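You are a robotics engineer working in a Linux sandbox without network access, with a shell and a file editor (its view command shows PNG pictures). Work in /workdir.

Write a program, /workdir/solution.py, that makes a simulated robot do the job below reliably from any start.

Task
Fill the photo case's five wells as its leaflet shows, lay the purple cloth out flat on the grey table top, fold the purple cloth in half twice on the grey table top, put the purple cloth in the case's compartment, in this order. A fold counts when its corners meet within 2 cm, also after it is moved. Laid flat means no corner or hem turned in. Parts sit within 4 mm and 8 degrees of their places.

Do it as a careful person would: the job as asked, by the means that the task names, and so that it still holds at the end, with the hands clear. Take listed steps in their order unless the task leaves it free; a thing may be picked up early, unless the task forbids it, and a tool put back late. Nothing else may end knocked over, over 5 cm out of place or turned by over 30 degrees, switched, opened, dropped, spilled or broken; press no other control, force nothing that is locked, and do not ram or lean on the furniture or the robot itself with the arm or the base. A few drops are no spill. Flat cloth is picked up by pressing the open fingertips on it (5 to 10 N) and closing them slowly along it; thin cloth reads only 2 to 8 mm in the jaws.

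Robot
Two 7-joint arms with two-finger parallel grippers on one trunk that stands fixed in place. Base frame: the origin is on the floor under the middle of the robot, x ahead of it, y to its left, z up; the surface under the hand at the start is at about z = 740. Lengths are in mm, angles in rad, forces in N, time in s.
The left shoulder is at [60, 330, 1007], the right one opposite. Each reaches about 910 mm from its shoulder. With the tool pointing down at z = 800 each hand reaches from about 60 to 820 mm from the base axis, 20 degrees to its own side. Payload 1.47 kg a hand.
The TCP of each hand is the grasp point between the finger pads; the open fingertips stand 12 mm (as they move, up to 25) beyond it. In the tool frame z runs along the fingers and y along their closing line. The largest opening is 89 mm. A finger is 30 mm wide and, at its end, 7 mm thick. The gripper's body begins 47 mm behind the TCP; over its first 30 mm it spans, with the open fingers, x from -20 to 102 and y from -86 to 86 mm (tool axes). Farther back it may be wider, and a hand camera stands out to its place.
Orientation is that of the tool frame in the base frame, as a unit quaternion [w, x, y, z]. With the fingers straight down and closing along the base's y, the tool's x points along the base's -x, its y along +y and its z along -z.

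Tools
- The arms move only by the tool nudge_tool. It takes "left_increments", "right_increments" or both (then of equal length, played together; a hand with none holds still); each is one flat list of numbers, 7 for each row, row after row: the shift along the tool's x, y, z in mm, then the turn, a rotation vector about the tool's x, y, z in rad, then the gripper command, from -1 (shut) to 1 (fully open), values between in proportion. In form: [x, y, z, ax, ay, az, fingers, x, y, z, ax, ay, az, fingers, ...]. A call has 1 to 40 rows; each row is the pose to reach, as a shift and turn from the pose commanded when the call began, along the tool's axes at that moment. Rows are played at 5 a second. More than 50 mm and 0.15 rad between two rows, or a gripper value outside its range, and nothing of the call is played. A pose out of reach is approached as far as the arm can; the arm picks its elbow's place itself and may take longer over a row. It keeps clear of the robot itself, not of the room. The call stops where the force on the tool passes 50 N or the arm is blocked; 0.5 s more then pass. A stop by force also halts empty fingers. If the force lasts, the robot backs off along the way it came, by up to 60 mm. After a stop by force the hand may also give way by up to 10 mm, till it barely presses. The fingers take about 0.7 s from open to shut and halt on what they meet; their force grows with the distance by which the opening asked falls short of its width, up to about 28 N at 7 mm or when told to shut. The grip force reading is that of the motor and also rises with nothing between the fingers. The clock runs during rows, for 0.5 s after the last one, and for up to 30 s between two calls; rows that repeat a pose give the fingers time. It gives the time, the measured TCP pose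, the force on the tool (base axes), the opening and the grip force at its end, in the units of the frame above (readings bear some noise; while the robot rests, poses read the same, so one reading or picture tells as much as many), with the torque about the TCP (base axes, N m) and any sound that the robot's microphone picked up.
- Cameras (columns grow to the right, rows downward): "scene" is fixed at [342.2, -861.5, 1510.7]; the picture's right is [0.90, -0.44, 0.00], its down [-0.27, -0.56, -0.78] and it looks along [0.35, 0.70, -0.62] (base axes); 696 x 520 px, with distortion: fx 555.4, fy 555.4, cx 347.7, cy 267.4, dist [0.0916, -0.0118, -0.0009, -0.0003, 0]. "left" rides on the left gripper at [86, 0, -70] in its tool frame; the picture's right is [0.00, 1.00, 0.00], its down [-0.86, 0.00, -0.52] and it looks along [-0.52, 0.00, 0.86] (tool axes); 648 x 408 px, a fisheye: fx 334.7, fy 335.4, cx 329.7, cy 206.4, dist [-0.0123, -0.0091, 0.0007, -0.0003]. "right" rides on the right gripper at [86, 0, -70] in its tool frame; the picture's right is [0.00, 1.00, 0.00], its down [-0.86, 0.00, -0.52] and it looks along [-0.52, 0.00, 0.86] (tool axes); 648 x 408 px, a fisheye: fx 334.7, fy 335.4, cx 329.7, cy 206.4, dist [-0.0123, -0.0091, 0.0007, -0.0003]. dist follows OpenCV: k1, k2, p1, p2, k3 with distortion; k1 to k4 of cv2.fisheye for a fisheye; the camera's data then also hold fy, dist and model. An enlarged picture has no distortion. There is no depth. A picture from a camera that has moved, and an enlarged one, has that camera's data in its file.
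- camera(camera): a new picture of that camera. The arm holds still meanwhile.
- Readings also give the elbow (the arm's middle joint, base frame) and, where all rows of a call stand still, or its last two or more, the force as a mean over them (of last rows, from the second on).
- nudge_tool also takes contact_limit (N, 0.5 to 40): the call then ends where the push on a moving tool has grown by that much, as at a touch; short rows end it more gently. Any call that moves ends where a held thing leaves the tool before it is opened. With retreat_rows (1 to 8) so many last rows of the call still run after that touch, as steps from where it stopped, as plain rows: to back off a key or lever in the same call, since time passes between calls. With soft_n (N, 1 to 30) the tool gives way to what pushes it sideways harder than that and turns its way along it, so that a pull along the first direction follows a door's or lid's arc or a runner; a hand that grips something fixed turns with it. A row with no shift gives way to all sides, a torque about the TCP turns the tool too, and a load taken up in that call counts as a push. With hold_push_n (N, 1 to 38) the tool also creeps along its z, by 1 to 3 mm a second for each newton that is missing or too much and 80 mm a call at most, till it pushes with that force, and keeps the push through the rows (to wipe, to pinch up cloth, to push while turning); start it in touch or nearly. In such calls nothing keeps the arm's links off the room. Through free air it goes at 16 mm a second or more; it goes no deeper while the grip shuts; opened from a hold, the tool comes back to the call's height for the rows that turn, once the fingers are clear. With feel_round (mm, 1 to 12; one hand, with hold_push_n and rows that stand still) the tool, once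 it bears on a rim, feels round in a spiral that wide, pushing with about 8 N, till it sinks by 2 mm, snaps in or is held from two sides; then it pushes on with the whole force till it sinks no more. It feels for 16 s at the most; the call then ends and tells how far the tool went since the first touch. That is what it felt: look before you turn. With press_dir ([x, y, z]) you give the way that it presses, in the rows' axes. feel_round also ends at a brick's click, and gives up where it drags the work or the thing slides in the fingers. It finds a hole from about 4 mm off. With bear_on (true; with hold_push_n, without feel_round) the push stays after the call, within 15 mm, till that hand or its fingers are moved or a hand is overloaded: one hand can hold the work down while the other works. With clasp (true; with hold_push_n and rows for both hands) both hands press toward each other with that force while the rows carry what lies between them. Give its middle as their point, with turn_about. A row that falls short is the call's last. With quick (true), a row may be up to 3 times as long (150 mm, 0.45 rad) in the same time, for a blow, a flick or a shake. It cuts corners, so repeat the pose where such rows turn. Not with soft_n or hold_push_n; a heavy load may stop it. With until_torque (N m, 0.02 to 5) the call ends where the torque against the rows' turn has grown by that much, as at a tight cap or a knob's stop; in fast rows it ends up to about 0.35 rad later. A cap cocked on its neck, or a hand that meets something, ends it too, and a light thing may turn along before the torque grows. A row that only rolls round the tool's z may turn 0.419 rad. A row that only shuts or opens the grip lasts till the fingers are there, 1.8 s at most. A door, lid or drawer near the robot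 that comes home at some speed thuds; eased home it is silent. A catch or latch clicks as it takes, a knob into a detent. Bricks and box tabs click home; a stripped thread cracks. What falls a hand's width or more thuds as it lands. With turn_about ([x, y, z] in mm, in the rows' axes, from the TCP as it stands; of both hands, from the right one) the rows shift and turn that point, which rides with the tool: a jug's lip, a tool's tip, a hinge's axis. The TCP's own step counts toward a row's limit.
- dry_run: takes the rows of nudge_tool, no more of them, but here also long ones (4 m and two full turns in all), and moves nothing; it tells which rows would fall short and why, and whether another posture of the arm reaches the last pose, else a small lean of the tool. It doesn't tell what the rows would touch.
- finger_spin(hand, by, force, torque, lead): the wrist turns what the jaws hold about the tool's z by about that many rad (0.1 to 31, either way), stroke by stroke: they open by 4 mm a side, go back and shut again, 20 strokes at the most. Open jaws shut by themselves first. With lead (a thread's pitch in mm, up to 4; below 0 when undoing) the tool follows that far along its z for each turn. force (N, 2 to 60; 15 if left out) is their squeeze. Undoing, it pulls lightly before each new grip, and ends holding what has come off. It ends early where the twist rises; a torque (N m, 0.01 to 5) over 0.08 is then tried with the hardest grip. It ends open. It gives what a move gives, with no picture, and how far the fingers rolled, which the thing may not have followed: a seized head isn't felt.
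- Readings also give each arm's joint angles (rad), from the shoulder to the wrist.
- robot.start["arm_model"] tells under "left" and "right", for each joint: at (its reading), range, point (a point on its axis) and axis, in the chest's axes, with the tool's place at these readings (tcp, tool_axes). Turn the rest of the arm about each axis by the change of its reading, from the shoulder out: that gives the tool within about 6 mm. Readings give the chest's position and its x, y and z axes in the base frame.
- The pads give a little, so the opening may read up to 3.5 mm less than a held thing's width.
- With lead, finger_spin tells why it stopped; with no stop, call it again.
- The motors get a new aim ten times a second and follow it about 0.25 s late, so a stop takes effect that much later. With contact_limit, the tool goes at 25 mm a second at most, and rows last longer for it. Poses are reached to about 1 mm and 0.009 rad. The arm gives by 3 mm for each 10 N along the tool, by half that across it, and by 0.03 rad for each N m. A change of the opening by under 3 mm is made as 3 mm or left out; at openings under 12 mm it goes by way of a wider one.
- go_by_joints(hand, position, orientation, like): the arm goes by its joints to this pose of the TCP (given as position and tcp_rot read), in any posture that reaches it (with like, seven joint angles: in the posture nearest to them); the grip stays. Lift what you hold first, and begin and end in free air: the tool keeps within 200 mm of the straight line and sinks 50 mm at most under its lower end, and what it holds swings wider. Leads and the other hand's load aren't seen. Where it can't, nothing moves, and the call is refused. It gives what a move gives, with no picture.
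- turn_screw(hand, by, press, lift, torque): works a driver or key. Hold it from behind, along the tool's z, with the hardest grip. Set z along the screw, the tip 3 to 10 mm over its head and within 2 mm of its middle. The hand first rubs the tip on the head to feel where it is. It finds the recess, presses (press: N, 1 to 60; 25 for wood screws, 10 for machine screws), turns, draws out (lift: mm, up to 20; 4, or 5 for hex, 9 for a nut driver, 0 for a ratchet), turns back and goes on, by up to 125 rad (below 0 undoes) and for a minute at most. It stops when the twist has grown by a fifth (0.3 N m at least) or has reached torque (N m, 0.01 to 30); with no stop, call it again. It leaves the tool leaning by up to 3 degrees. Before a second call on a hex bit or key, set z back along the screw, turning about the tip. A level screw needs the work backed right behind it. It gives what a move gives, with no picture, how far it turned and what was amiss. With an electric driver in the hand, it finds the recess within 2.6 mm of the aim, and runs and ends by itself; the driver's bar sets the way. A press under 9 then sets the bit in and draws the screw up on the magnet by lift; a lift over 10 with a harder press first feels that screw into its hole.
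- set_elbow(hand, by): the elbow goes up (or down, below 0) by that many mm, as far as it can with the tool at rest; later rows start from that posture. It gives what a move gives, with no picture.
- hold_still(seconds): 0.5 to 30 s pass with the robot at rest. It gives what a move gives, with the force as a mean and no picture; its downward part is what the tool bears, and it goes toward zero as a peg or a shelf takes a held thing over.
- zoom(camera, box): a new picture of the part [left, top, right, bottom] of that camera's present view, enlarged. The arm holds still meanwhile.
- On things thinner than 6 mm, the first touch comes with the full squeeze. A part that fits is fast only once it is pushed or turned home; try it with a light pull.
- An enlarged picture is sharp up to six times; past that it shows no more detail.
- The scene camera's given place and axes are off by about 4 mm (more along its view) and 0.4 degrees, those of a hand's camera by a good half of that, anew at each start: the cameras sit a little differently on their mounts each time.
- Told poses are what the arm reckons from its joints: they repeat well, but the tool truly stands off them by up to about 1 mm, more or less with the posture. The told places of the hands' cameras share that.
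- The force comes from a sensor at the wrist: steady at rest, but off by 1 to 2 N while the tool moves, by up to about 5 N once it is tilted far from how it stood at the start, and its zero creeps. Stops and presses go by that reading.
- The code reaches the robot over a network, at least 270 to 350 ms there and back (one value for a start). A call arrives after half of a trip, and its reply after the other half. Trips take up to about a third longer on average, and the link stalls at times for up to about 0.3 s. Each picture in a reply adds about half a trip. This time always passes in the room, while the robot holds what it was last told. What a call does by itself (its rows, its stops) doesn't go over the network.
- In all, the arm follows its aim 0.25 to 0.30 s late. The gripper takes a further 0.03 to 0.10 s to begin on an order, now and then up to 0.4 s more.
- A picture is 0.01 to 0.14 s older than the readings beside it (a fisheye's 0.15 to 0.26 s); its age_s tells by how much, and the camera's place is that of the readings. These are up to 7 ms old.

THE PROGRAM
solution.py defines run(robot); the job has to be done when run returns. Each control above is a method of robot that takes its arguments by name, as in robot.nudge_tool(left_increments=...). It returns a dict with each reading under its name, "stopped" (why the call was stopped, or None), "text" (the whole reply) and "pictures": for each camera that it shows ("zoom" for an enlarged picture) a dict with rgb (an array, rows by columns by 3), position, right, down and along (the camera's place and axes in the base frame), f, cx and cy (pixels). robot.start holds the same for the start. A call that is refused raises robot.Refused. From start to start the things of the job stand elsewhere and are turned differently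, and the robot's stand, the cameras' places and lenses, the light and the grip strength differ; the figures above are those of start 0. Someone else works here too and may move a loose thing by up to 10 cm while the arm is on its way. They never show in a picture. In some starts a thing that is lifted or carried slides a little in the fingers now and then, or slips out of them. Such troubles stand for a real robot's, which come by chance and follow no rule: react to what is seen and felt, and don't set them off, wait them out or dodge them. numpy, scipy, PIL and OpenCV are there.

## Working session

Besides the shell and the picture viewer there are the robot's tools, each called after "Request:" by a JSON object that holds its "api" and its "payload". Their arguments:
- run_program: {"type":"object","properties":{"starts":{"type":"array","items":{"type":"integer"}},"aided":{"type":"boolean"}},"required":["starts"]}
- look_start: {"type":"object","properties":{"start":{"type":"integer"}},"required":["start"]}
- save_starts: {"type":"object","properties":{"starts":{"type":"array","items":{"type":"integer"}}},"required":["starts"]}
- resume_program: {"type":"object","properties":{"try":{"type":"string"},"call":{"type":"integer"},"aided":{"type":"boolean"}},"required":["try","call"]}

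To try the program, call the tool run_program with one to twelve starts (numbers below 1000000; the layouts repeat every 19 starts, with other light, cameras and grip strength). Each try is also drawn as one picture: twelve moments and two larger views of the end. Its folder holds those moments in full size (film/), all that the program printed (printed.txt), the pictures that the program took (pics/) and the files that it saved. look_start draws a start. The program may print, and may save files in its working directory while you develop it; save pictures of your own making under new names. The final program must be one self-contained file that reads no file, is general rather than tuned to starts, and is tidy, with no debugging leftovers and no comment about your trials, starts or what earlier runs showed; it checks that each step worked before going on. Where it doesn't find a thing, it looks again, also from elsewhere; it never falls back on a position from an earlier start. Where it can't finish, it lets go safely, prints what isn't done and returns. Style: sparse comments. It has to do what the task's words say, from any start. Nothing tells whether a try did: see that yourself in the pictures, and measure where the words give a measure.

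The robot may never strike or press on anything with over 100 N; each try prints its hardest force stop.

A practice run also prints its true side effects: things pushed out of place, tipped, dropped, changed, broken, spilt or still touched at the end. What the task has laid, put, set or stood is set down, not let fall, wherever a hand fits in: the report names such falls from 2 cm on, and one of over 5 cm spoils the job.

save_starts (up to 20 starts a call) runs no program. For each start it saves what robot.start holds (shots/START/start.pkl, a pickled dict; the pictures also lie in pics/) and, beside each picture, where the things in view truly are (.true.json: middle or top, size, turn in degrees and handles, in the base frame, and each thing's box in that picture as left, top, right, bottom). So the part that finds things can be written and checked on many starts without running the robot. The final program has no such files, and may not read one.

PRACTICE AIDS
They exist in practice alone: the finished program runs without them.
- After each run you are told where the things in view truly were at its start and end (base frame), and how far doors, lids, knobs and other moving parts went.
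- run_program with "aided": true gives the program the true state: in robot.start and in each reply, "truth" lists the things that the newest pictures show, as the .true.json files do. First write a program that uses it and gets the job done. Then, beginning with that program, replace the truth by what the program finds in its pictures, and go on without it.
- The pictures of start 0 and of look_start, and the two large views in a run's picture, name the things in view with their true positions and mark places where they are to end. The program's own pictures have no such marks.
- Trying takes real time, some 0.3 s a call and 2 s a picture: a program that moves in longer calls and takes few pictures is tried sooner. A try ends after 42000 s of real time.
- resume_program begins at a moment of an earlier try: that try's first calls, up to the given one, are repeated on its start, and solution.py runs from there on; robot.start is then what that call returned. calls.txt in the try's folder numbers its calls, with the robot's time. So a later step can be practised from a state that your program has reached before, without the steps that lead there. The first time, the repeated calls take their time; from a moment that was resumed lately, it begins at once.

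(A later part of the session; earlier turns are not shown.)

View /workdir/v/a.png

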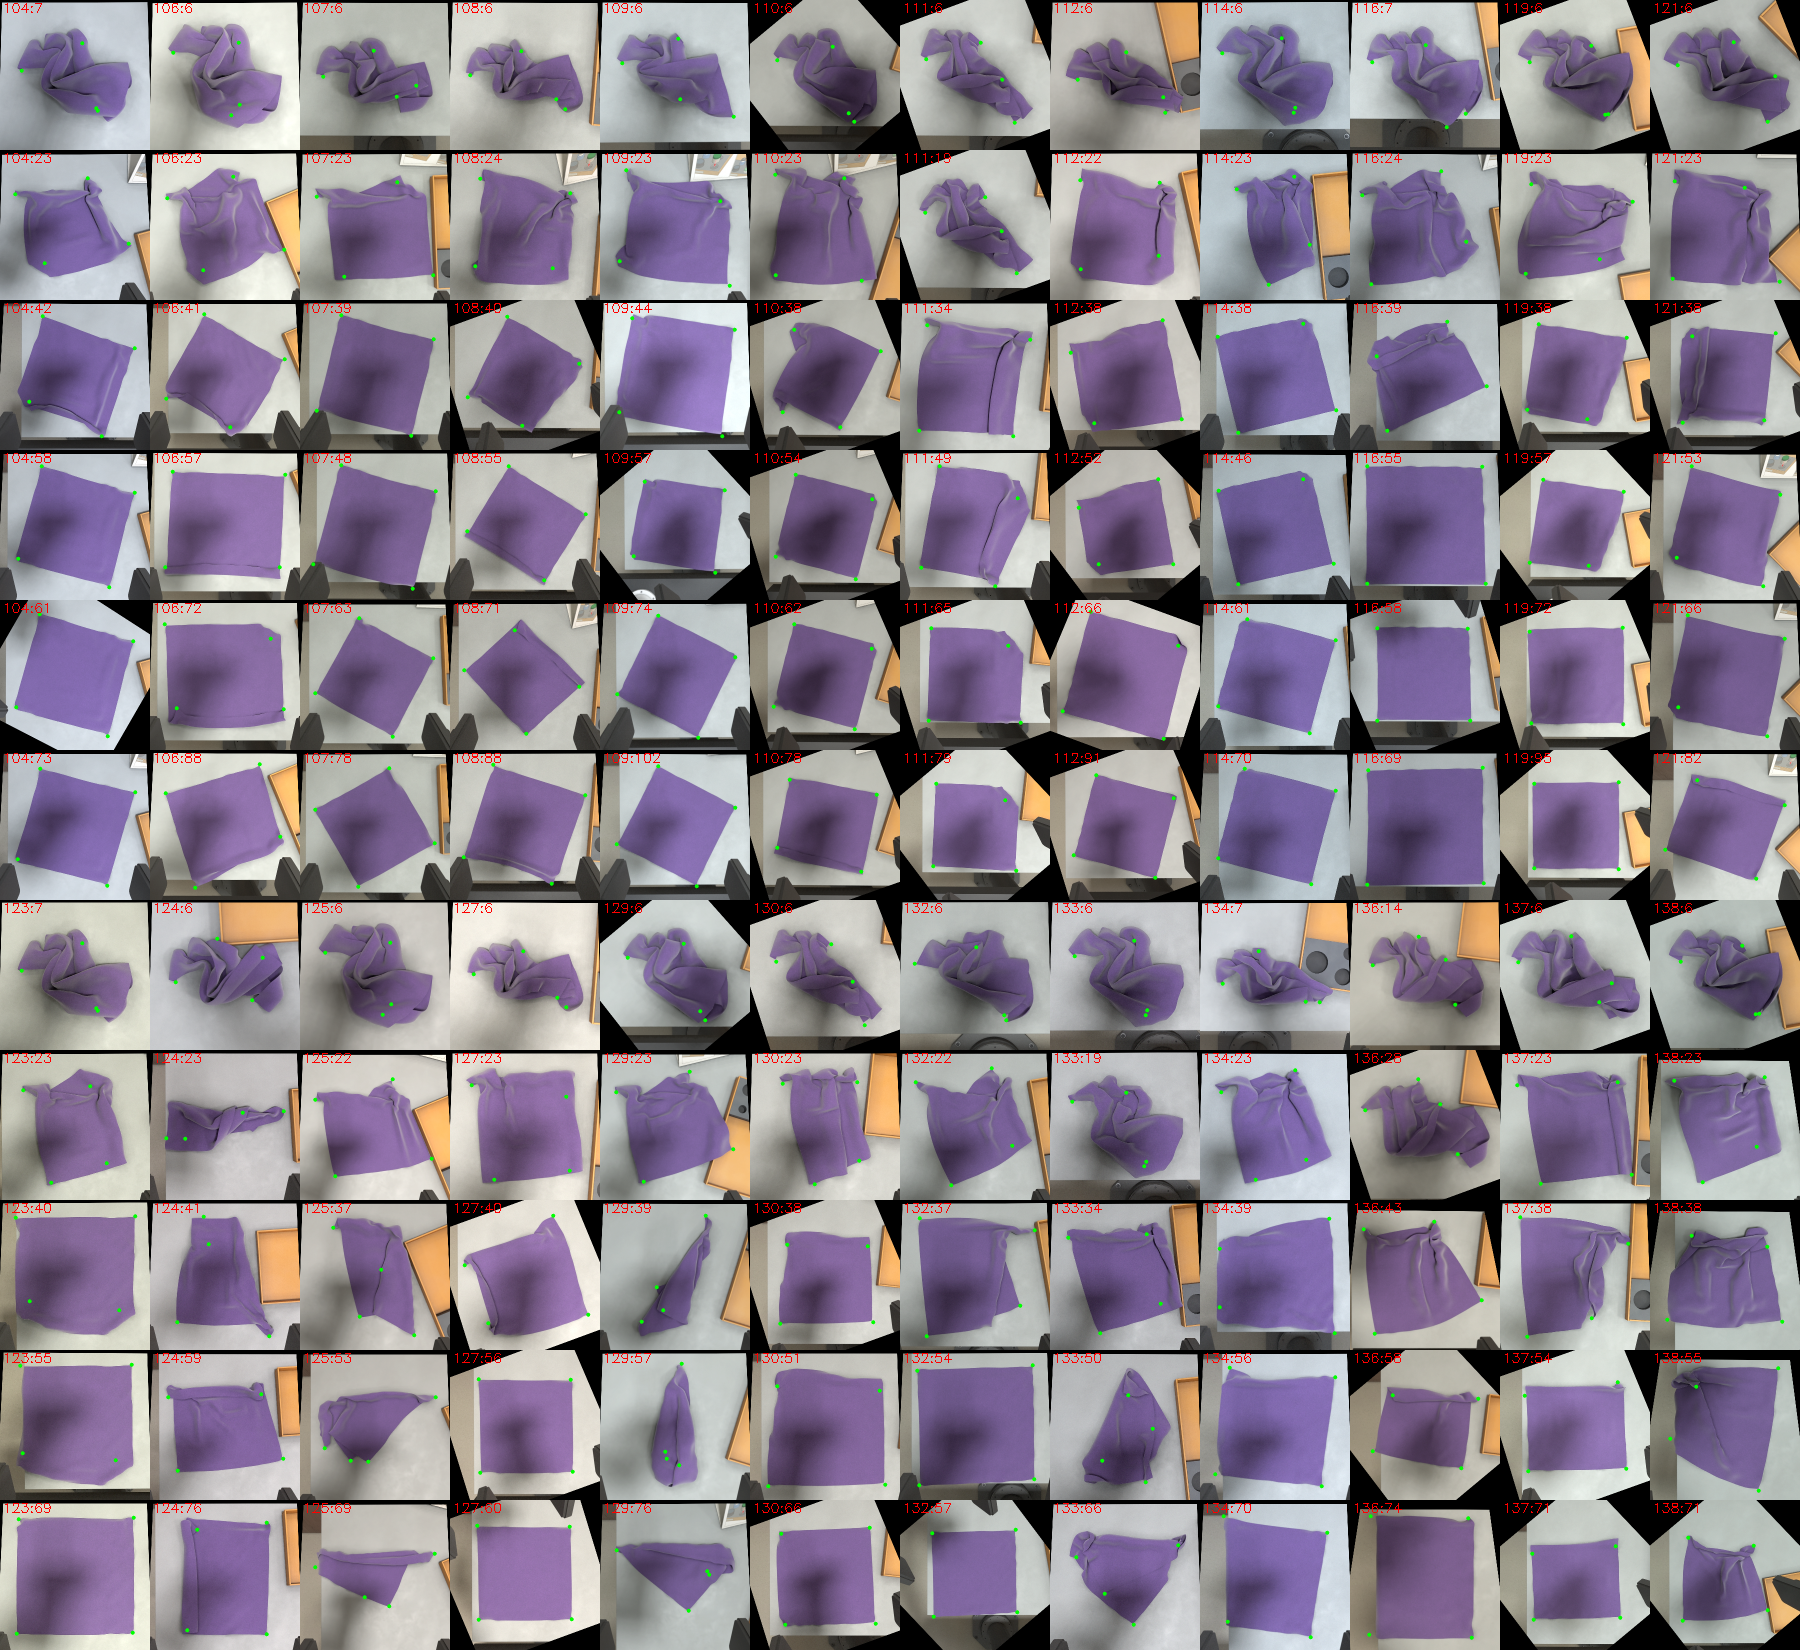

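```bash
cd /workdir && ls && wc -l src/*
```

```text
brief.py
build.py
corners.py
crop.py
dev.py
ed.py
exp.py
fake.py
fk.sh
flats.py
folds.py
grid.py
last.py
lay.py
lg.py
ll
lx
mkset.py
pics
pk.py
runs
seq.py
sheet.py
shots
show.py
solution.py
src
start0
story.py
surveys.py
t1.py
t2.py
t3.py
t4.py
t5.py
t6.py
t7.py
t8.py
t9.py
truth.py
v
zs
     1 src/ORDER
   257 src/base.py
   487 src/cloth.py
   185 src/clothplan.py
   127 src/clothsee.py
   102 src/main.py
   243 src/motion.py
   263 src/parts.py
   165 src/partsee.py
   144 src/room.py
   216 src/roomsee.py
  2190 total
```

```bash
cd /workdir && cat src/cloth.py
```

```text
# ---------------------------------------------------------------- handling the cloth

PINCH_FORCE = 8.0
THIN_RIDGE, THICK_RIDGE = 2.55, 3.0
SLANT = 40
SURVEY_PITCH = 26
STROKED_DIAGONAL = 498.0


def holds_cloth(hand):
    return 0.6 < hand.width < 22


def above(route, height, opening=None):
    return {hand: [(poses[0][0] + height * UP, poses[0][1], opening)] for hand, poses in route.items()}


def anywhere(centres, _):
    return excess(np.linalg.norm(centres - [480, 150], axis=-1), 150)


class Folder:
    def __init__(self, robot, room):
        self.robot, self.room, self.planner = robot, room, Planner(robot, room)
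        self.chance = np.random.default_rng(0)
        self.ahead = 0.0
        self.last_held, self.doubled = [], False

    # ---- looking

    def survey(self, z=TABLE_Z + 2, yaw=180):
        robot, room = self.robot, self.room
        for _ in range(5):
            hand, aim = robot.left if room.cloth[1] > 0 else robot.right, at(room.cloth, TABLE_Z)
            robot.rearrange({hand: (*hand.vantage(aim, 500, yaw, -SURVEY_PITCH, SURVEY_PITCH), MAX_OPENING)})
            wide = robot.look(hand)
            heap = find_heap([wide], room.table)
            if heap is None:
                room.survey()
                continue
            room.cloth = (heap.min(0) + heap.max(0)) / 2
            if norm(room.cloth - aim[:2]) < 80:
                radius = np.abs(at(heap - room.cloth, 0) @ wide.axes[:, :2]).max() + 35
                shape = Silhouette(robot.zoom(hand, at(room.cloth, TABLE_Z), radius), room.cloth, z)
                if shape.share < 0.03:
                    continue
                say("survey", shape.centre, shape.share * 100, [(t.corner.round().tolist(), round(t.flaw, 1)) for t in shape.tips], [round(length_of(e)) for e in shape.edges])
                Spy.me.cloth()
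                room.check_case(wide)
                return shape
        raise GiveUp("the cloth was not found")

    def calibrate(self, shape):
        """Learn how the left camera sits, from a second picture of the flat cloth with the hand turned round."""
        hand, first = self.robot.left, shape.view
        other = self.survey(yaw=20)
        slides = turn([0, 1, 0], -SURVEY_PITCH)[:, :2]
        shift = slides @ np.linalg.lstsq(((first.tool[1] - other.view.tool[1]) @ slides)[:2], other.centre - shape.centre, rcond=None)[0]
        say("  left mount", shift)
        if norm(shift) < 9:
            hand.mount[:3] += shift
            other.view.remount(hand.mount)
        return Silhouette(other.view, other.centre, other.z)

    # ---- moving

    def approach(self, goals, shape):
        """Bring the hands over the cloth; with a shape, True only if it still lies so."""
        robot, first = self.robot, next(iter(goals))
        for hand in goals:
            robot.untangle(hand)
        return robot.rearrange(goals) and (shape is None or shape.matches(robot.look(first), first.pos))

    def touch(self, grasp, route, shape, hands=None):
        """Set the fingertips, or only those of some hands, on the cloth at the route's start."""
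        if self.approach({hand: path[0] for hand, path in above(route, HOVER, grasp.opening).items()}, shape):
            if self.lower({hand: route[hand] for hand in hands or route}):
                return True
            self.release(grasp.hands, grasp.opening)
        return False

    def lower(self, route):
        self.robot.follow(above(route, -2), speed=25, settle=0, contact_limit=5)
        return all(hand.pos[2] < poses[0][0][2] + 18 for hand, poses in route.items())

    def gather(self, hands, opening, least=0):
        """Press the open fingertips on the cloth and close them along it."""
        openings = [opening] * 3 + [*np.arange(opening - 8, max(least + 2, 14), -8), least, least]
        self.robot.play({hand: [(hand.pos, hand.rot, width) for width in openings] for hand in hands}, hold_push_n=PINCH_FORCE)

    def pinch(self, grasp, route, shape=None):
        """Pinch the cloth up and try the hold."""
        if self.touch(grasp, route, shape):
            self.gather(route, grasp.opening)
            say("  pinched", [hand.width for hand in route])
            Spy.me.cloth()
            if all(map(holds_cloth, route)) and self.robot.follow(above(route, 18), speed=90) and all(map(holds_cloth, route)):
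                say("  lifted", [hand.width for hand in route])
                return True
            self.unpinch(route, grasp.opening)
        return False

    def bite(self, hand, opening):
        """Gather the arched layers, and shut on them only when the fingertips have left the table."""
        self.gather([hand], opening, 16)
        self.robot.play({hand: [(hand.pos + 11 * min(row / 2, 1) * UP, hand.rot, 16 * (row < 4)) for row in range(1, 8)]})

    def holds_both(self, hand):
        return holds_cloth(hand) and hand.width > THIN_RIDGE

    def pinch_doubled(self, grasp, route, shape):
        """Raise the crease first: both layers then arch at the open edge, where the other hand takes them."""
        robot, (edge, crease) = self.robot, grasp.hands
        if not self.touch(grasp, route, shape, [crease]):
            return False
        self.gather([crease], grasp.opening)
        robot.move(crease, crease.pos + 45 * UP + 5 * unit(at(edge.pos - crease.pos, 0)), speed=60)
        for _ in range(3):
            say("  TUNNEL", crease.width, robot.zoom(edge, at(edge.fingertips(), TABLE_Z + 10), 60) and Spy.me.n)
            Spy.me.cloth()
            if not (holds_cloth(crease) and self.lower({edge: route[edge]})):
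                break
            self.bite(edge, grasp.opening)
            robot.follow(above({edge: route[edge]}, 45), speed=60)
            if self.holds_both(edge):
                return True
            self.unpinch({edge: route[edge]}, grasp.opening, True)
        self.unpinch({crease: route[crease]}, grasp.opening, True)
        return False

    def unpinch(self, route, opening, smooth=False):
        self.robot.follow(above(route, 3), speed=25, settle=0, contact_limit=5)
        if smooth:
            self.robot.play({hand: [(hand.pos, hand.rot, width) for width in opening * ramp(np.arange(10), 3, 8)] for hand in route},
                            hold_push_n=PINCH_FORCE)
        self.release(list(route), opening)

    def scoop(self, grasp, route, shape):
        """Slip the lower of the slanted fingers under the raised crease and shut the upper one on it."""
        robot = self.robot

        def poses(lead, back=0):
            return {hand: [(position + (grasp.opening - 4) / 2 * upper_side(rot) + at(lead * heading(grasp.ahead), 0) - back * rot[:, 2],
                            rot, grasp.opening)] for hand, ((position, rot, _), *_) in route.items()}

        if self.approach({hand: path[0] for hand, path in poses(6, HOVER).items()}, shape):
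            robot.follow(poses(6), speed=25, settle=0, contact_limit=5)
            if all(hand.pos[2] < path[0][0][2] + 8 for hand, path in poses(6).items()):
                robot.follow(poses(0), speed=25, settle=0)
                robot.grip(route, 16, rows=4, settle=0)
                robot.grip(route, 0, settle=2)
                say("  scooped", [hand.width for hand in route])
                if all(map(holds_cloth, route)):
                    return True
            self.release(grasp.hands, grasp.opening)
        return False

    def release(self, hands, opening):
        robot = self.robot
        robot.grip(hands, opening, rows=2, settle=0)
        robot.follow({hand: [(hand.pos - 25 * hand.rot[:, 2] + height * UP, None, None) for height in (0, HOVER - 25)]
                      for hand in hands}, speed=120, settle=0)
        for hand in hands:
            self.shed(hand)

    def shed(self, hand):
        """If the cloth clings to an open finger, rub it off on the table."""
        robot = self.robot
        for force in (6, 9, 12):
            if not clings(robot.look(hand, bare=True), hand):
                return
            say("  snag", hand.side)
            robot.move(hand, rot=tool_axes(hand.yaw()), opening=14)
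            robot.move(hand, at(hand.pos, TABLE_Z + 20), speed=25, contact_limit=4)
            robot.grip([hand], 75, rows=6, hold_push_n=force)
            robot.move(hand, hand.pos + 90 * UP, speed=120)

    def carry(self, route, first, last):
        arrived = self.robot.follow({hand: poses[first:last] for hand, poses in route.items()}, speed=150)
        say("  w", [hand.width for hand in route])
        Spy.me.cloth()
        return all(holds_cloth(hand) and (arrived or norm(hand.pos - poses[last - 1][0]) < 25) for hand, poses in route.items())

    def lay(self, route, first, opening):
        """Follow the route to its end on the table and let go."""
        if all(map(holds_cloth, route)) and self.carry(route, first, -1):
            self.robot.follow({hand: poses[-1:] for hand, poses in route.items()}, speed=25, contact_limit=6)
            self.last_held = [(hand.fingertips()[:2], hand.width > THICK_RIDGE) for hand in route]
            self.release(list(route), opening)
        else:
            self.put_down()

    def way_down(self, hands, sheet, lure=anywhere):
        """A route that lays the cloth which those hands hold now, or None."""
        tips = [hand.fingertips() for hand in hands]
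        line = bearing(tips[0] - tips[1]) if len(hands) == 2 else hands[0].yaw()
        grasps = []
        for ahead in [self.ahead] if len(hands) == 2 else line + np.arange(0, 360, 90):
            flips = [90 * round(wrap(hand.yaw() - ahead) / 90) for hand in hands]
            grasps.append((0, Grasp(ahead, 30, hands, [(tip, ahead) for tip in tips], flips)))

        def frames(grasp, end, goal):
            return sheet.carry(grasp, grasp.middle, grasp.ahead, end, goal, sheet.span - 8) + sheet.lay(grasp, end, goal)

        way = self.planner.best_way(grasps, sheet, lure, frames, holding=True)
        if way:
            self.room.cloth = way[1] - sheet.hang / 2 * heading(way[2])
        return way and way[3]

    def put_down(self):
        """Lay the cloth on the table with one hand, if any still holds it."""
        robot = self.robot
        hand, idle = sorted(robot.hands, key=holds_cloth, reverse=True)
        robot.grip([idle] if holds_cloth(hand) else robot.hands, 50)
        lift = [(at(hand.pos, max(hand.pos[2], TABLE_Z + 200)), None, None)]
        robot.follow({hand: 2 * lift, idle: [(at(idle.pos, max(idle.pos[2], TABLE_Z + 200)), None, None), idle.rest()]})
        if holds_cloth(hand):
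            route = self.way_down([hand], Sheet(0, 380, 0, 12))
            if route and self.carry(route, 0, -1):
                robot.follow({hand: route[hand][-1:]}, speed=25, contact_limit=6)
            elif holds_cloth(hand):
                robot.move(hand, at(hand.pos, TABLE_Z + 45), speed=25, contact_limit=4)
            self.last_held = []
            self.release([hand], 44)

    # ---- laying it flat

    def corner_spot(self, tip, side, inset):
        """Where to pinch a tip across the edge before it (0) or after it (1), and the direction to close in."""
        along = tip.sides[side]
        inward = left_of(along) * (1 if side else -1)
        reach = 30 if tip.notch else np.clip(8 + (inset + 25) / np.tan(np.radians(tip.angle + 0.1)), 20, 60)
        return tip.corner + reach * along + inset * inward, bearing(-inward)

    def hems(self, shape, inset):
        """Pairs of pinches (place, closing direction) that may hold one hem, each with a doubt that is near 0 for a whole, plain one."""
        frills = np.maximum(shape.bends(6), 0)
        for pair in permutations(shape.tips, 2):
            first, second = pair
            length = norm(first.corner - second.corner)
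            again = [thick for tip in pair for xy, thick in self.last_held if norm(tip.xy - xy) < 60]
            doubt = (shape.share < 0.8) * (0.35 * len(again) + sum(again) + 1.7 * (len(again) > 1))
            spots = [self.corner_spot(first, 1, inset), self.corner_spot(second, 0, inset)]
            yield (doubt + max((length - CLOTH_SIDE - 8) / 10, (CLOTH_SIDE - 10 - length) / 55, 0) + 0.35 * (first.flaw + second.flaw)
                   + min(shape.bulge(*pair) / 12, 5) + 1.8 * sum(shape.roughness(xy) for xy, _ in spots)), spots
            if shape.share < 0.3 and not (first.notch or second.notch):
                # In a heap the folds make smooth outlines, and a gathered hem a frilly one.
                arc = shape.between(*pair)
                yield (doubt + 3.5 - frills[arc].mean() / 6 + abs(2 * len(arc) - 0.58 * CLOTH_SIDE) / 70 + (first.angle + second.angle) / 100
                       + shape.bulge(*pair) / 80), [(tip.inside, facing([first.xy, second.xy])) for tip in pair]

    def spread(self, shape, whim, over, inset):
        """Take the two tips likeliest to be the ends of a hem, pull them taut and draw the cloth over the table, if `over` on its other face."""
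        robot, grasps, sure = self.robot, [], set()
        for doubt, spots in self.hems(shape, inset):
            if norm(spots[0][0] - spots[1][0]) > 80 and min(shape.depth(xy) for xy, _ in spots) > 6:
                ways = self.planner.grasps(bearing(spots[1][0] - spots[0][0]) - 90 + 180 * over, 50,
                                           [(xy, closing + 180 * over) for xy, closing in spots])
                sure.update(ways if doubt < 0.8 and shape.share > 0.75 else [])
                cost = 2 * doubt + whim * self.chance.random()
                grasps += [(cost, grasp) for grasp in ways]
        brink = self.room.table.centre[0] - self.room.table.half[0]
        sheet = Sheet(CLOTH_SIDE - 42, 328 - inset, 90, 18, SLANT if over else -SLANT, brink)

        def lure(centres, goal):
            return anywhere(centres, goal) + (goal != 0) * (5 + 3 * whim + excess(abs(wrap(goal)) - 60, 70))

        def frames(grasp, end, goal):
            middle, span = grasp.middle + (60 if over else -60) * heading(grasp.ahead), grasp.span - 6
            return [grasp.start, grasp.frame(middle, grasp.ahead, 140, span),
                    *sheet.carry(grasp, middle, grasp.ahead, end, goal, span), *sheet.lay(grasp, end, goal)]

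        way = self.planner.best_way(sorted(grasps, key=lambda item: item[0])[:120], sheet, lure, frames)
        if way is None:
            return False
        say("  neat", "OVER" if over else "same" if inset < 30 else "deep", way[2])
        grasp, end, self.ahead, route = way
        if not self.pinch(grasp, route):
            return True
        self.room.cloth = end - sheet.hang / 2 * heading(self.ahead)
        if self.carry(route, 1, -4) and grasp not in sure:
            apart = at(heading(self.ahead + 90), 0) * (470 - grasp.span) / 2
            robot.follow({hand: [(hand.pos + side * apart, None, None)] for hand, side in zip(grasp.hands, grasp.sides)},
                         speed=20, settle=0, contact_limit=3)
            span = norm(robot.left.fingertips() - robot.right.fingertips()) - 4
            say("  span", span, [hand.width for hand in route])
            Spy.me.cloth()
            if all(map(holds_cloth, route)):
                better = self.way_down(grasp.hands, Sheet(span, sheet.hang - 65 * ramp(span - sheet.span, 40, 130), 90, 18, sheet.slant, brink), lure)
                if better or span < sheet.span:
                    self.lay(better, 0, 50) if better else self.put_down()
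                    return True
        self.lay(route, -4, 50)
        return True

    def draw_out(self, shape):
        """Take the cloth anywhere with one hand and lay it where there is room."""
        spots = lattice(shape.centre - 200, shape.centre + 200, 20).reshape(-1, 2)
        for xy in self.chance.permutation(spots[shape.depth(spots) > 25]):
            ahead = self.chance.uniform(0, 360)
            for grasp in self.planner.grasps(ahead, 44, [(xy, ahead)]):
                steered = self.planner.steer(grasp, [grasp.start, grasp.frame(xy, ahead, 300)])
                if steered:
                    if self.pinch(grasp, steered[1]):
                        self.carry(steered[1], 1, 2)
                        self.put_down()
                    return
        raise GiveUp("the cloth cannot be reached")

    def is_flat(self, shape):
        return shape.share > 0.965 and shape.is_oblong((326, 350), (326, 350), 7, 11) and self.room.case.gap(shape.outline).min() > -3

    def flatten(self, shape, rounds=24):
        """Lay the cloth anew until it is flat. Pinches well inside a doubled edge take its top layer alone."""
        best, stale, over = 0.0, 0, False
        for _ in range(rounds):
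            best, stale = (shape.share, 0) if shape.share > best + 0.04 else (best, stale + 1)
            inset = 45 if self.doubled or stale % 2 and shape.share < 0.7 else 18
            if (stale >= 4 and shape.share < 0.7 or self.doubled and shape.share < 0.35
                    or not (self.spread(shape, stale, over, inset) or self.spread(shape, stale, not over, inset))):
                self.draw_out(shape)
                best = 0.0
            shape, self.doubled = self.survey(), False
            if shape.share > 0.9 and not self.is_flat(shape):
                corners = [corner for corner in shape.edges[:, 0] if shape.depth(corner) < -8]
                say("IRON", [corner.round().tolist() for corner in corners], shape.depth(shape.edges[:, 0]))
                if any([self.iron(shape, corner) for corner in corners]):
                    shape = self.survey()
            if self.is_flat(shape):
                return shape
            over = shape.share > 0.85 and stale % 3 == 2
        raise GiveUp("the cloth would not lie flat")

    def stroke(self, first, last, closings, opening, swing=0):
        """The easiest grasp and route by which one hand goes from one point on the cloth to another, or None."""
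        ways = [(*steered, grasp) for closing in closings for grasp in self.planner.grasps(closing, opening, [(first, closing)])
                if (steered := self.planner.steer(grasp, [grasp.start, grasp.frame(last, closing + swing, self.room.ground(last) - TABLE_Z)]))]
        return min(ways, key=lambda way: way[0])[:0:-1] if ways else None

    def iron(self, shape, corner):
        """Sweep a raised corner outward, then press on both sides of its bend; False if it is out of reach."""
        robot, outward = self.robot, unit(corner - shape.centre)
        way = self.stroke(corner - 85 * outward, corner - 30 * outward, [bearing(outward)], 36)
        say("  iron", bool(way))
        if way:
            (hand, (first, last)), = way[1].items()
            if self.approach({hand: (first[0] + HOVER * UP, first[1], 36)}, None):
                robot.move(hand, first[0] + 3.5 * UP, speed=25, settle=0, contact_limit=4)
                robot.move(hand, last[0] + 3.5 * UP, last[1], speed=60, settle=0)
                robot.grip([hand], 36, rows=5, hold_push_n=6)
                robot.move(hand, hand.pos + HOVER * UP, speed=120, settle=0)
                Spy.me.cloth()
        return bool(way)

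    def square_up(self, shape):
        """Where the weave is askew, stroke the cloth outward along its shorter diagonal; True if that was tried."""
        short, long = sorted((shape.edges[::2, 0], shape.edges[1::2, 0]), key=length_of)
        along = unit(short[1] - short[0])
        say("  diagonals", length_of(short), length_of(long))
        ways = [(*steered, grasp) for closing in (bearing(along), bearing(along) + 90)
                for grasp in self.planner.grasps(bearing(along) - 90, 20, [(short[0] + 45 * along, closing), (short[1] - 45 * along, closing)])
                if (steered := self.planner.steer(grasp, [grasp.start]))]
        if length_of(long) - length_of(short) < 7 or not ways:
            return False
        _, route, grasp = min(ways, key=lambda way: way[0])
        if self.touch(grasp, route, shape):
            stroke = at(along, 0) * (STROKED_DIAGONAL - length_of(short)) / 2
            self.robot.play({hand: [(hand.pos + side * share * stroke, hand.rot, 20) for share in ramp(np.arange(10), 1, 8)]
                             for hand, side in zip(grasp.hands, grasp.sides)}, hold_push_n=PINCH_FORCE)
            Spy.me.cloth()
            self.release(grasp.hands, 20)
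        return True

    # ---- folding

    def turning(self, centres, ahead):
        """For each free wall's inward heading: the degrees that cloth at those places must turn on its way in."""
        way = self.room.compartment().centre - centres
        course = np.degrees(np.arctan2(way[..., 1], way[..., 0]))
        return {entry: np.abs(wrap(course - ahead)) + np.abs(wrap(entry - course))
                for entry in self.room.case.yaw + np.array([90, 180, 270])}

    def lure_strip(self, centres, goal):
        left, right = (np.linalg.norm(centres - hand.shoulder[:2], axis=-1) for hand in self.robot.hands)
        turning = np.min([list(self.turning(centres, goal + side).values()) for side in (90, -90)], axis=(0, 1))
        in_line = ramp(abs(wrap(2 * goal + 56)), 90, 50)
        return excess(right - 630 + 50 * in_line, 70) + excess(340 - left, 40) + excess(turning, 120)

    def lure_packet(self, centres, goal):
        right = np.linalg.norm(centres - self.robot.right.shoulder[:2], axis=-1)
        turning = np.min(list(self.turning(centres, goal).values()), axis=0)
        nose = self.room.case.gap(centres + 88 * heading(goal))
        return excess(turning, 30) + excess(right - 600, 200) + excess(62 - nose, 8) + excess(100 - nose, 50)

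    def fold(self, shape, first):
        """Lift the cloth by the middles of two opposite edges, so that its halves hang together, and lay it down."""
        edges, grasps = shape.edges, []
        for pair in zip(edges[:2], edges[2:]):
            if length_of(pair[0]) > 250:
                pair = sorted(pair, key=lambda edge: edge.mean(0) @ heading(self.ahead))
                spots = [shape.inside(edge, inset) for edge, inset in zip(pair, (22, 22) if first else (24, 20))]
                for ahead in bearing(spots[0] - spots[1]) + np.array([90, -90]):
                    grasps += [grasp for grasp in self.planner.grasps(ahead, 46 if first else 48, [(xy, ahead) for xy in spots])
                               if first or heading(grasp.start[0][1]) @ (spots[1] - spots[0]) > 0]
        sheet = Sheet(min([CLOTH_SIDE - 46] + [grasp.span for grasp in grasps]), 157, 90, 12, SLANT)

        def frames(grasp, end, goal):
            return [grasp.start, grasp.frame(grasp.middle, grasp.ahead, sheet.top, min(grasp.span, sheet.span - 2)),
                    *sheet.carry(grasp, grasp.middle, grasp.ahead, end, goal, sheet.span - 2), *sheet.lay(grasp, end, goal)]

        way = self.planner.best_way([(0, grasp) for grasp in grasps], sheet, self.lure_strip if first else self.lure_packet, frames)
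        if way and (self.pinch if first else self.pinch_doubled)(way[0], way[3], shape):
            _, end, self.ahead, route = way
            self.room.cloth, self.doubled = end - sheet.hang / 2 * heading(self.ahead), True
            self.lay(route, 1, 32)
        return bool(way)

    def is_strip(self, shape):
        return shape.is_oblong((150, 180), (320, 358), 10, 22)

    def is_packet(self, shape):
        return shape.is_oblong((145, 184), (145, 184), 10, 22)

    # ---- putting it in the case

    def ways_in(self, grasp, centre):
        """Frames that draw the folded cloth low over a wall of the compartment, or else lift it in, with their costs."""
        room = self.room
        goal, hanging = room.compartment().centre, Sheet(0, 150, 30, 22, SLANT)
        s = np.linspace(0.1, 1, 10)
        for entry, turning in self.turning(centre, grasp.ahead).items():
            # Dragged cloth follows like a trailer with its axle behind the middle.
            first, last = centre - 45 * heading(grasp.ahead), goal - 45 * heading(entry)
            pull = norm(last - first) / 3
            curve = BPoly(np.array([first, first + pull * heading(grasp.ahead), last - pull * heading(entry), last])[:, None], [0, 1])
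            course = unit(curve(s, 1))
            track, tips = curve(s) + 45 * course, curve(s) + 116 * course
            heights = np.minimum(np.interp(np.linalg.norm(tips - tips[-1], axis=1), (0, 60, 170), (22, 58, 70)), 15 + 220 * s)
            yield (excess(turning, 45) + excess(80 - room.foam().gap(track).min(), 10),
                   [grasp.frame(xy, bearing(way), height, 0, SLANT) for xy, way, height in zip(tips, course, heights)])
            yield (5 + turning / 200, [grasp.frame(centre, grasp.ahead, 200),
                                       *hanging.carry(grasp, centre, grasp.ahead, tips[-1], entry, 0), *hanging.lay(grasp, tips[-1], entry)])

    def settle_in(self, shape):
        """Press on the folded cloth in the compartment and slide it square into the middle."""
        goal = self.room.compartment()
        swing = np.mean([wrap(4 * (goal.yaw - facing(edge))) / 4 for edge in shape.edges])
        spot = shape.centre + 25 * unit(goal.centre - shape.centre)
        end = goal.centre + (turn(UP, swing) @ at(spot - shape.centre, 0))[:2]
        way = self.stroke(spot, end, goal.yaw + np.array([0, 45, 90, 135]), 60, swing)
        say("  settle", end - spot, swing, bool(way))
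        if way and self.touch(*way, None):
            hand = way[0].hands[0]
            self.robot.play({hand: [(hand.pos + share * at(end - spot, 0), turn(UP, share * swing) @ hand.rot, 60)
                                    for share in ramp(np.arange(14), 3, 12)]}, hold_push_n=6)
            self.release([hand], 60)
        return bool(way)

    def stow(self, shape):
        room = self.room
        self.robot.rearrange({})
        room.look_for_case()
        if room.compartment().gap(shape.centre) < 0:
            return self.settle_in(shape)
        crease, ways = shape.edge_facing(self.ahead), []
        slant = SLANT if room.case.gap(crease.mean(0)) > 90 else 32
        for grasp in self.planner.grasps(facing(crease), 40, [(shape.inside(crease, 10), facing(crease))], slant):
            for cost, frames in self.ways_in(grasp, shape.centre):
                steered = self.planner.steer(grasp, [grasp.start] + frames)
                if steered:
                    ways.append((cost + steered[0] + 0.5 * (grasp.hands[0] is self.robot.left), grasp, steered[1]))
        if not ways:
            return False
        cost, grasp, route = min(ways, key=lambda way: way[0])
        say("  stow", cost, grasp.hands[0].side, round(grasp.ahead), [p[0].round().tolist() for p in route[grasp.hands[0]][::5]], [round(angle_between(p[1][:, 2], -UP)) for p in route[grasp.hands[0]]])
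        if self.scoop(grasp, route, shape):
            room.cloth = room.compartment().centre
            self.lay(route, 1, 32)
        return True

    def is_stowed(self, shape):
        self.robot.rearrange({})
        self.room.look_for_case()
        say("  inside", self.room.compartment().gap(shape.outline).max())
        return self.room.compartment().gap(shape.outline).max() < 3 and self.is_packet(shape)
```

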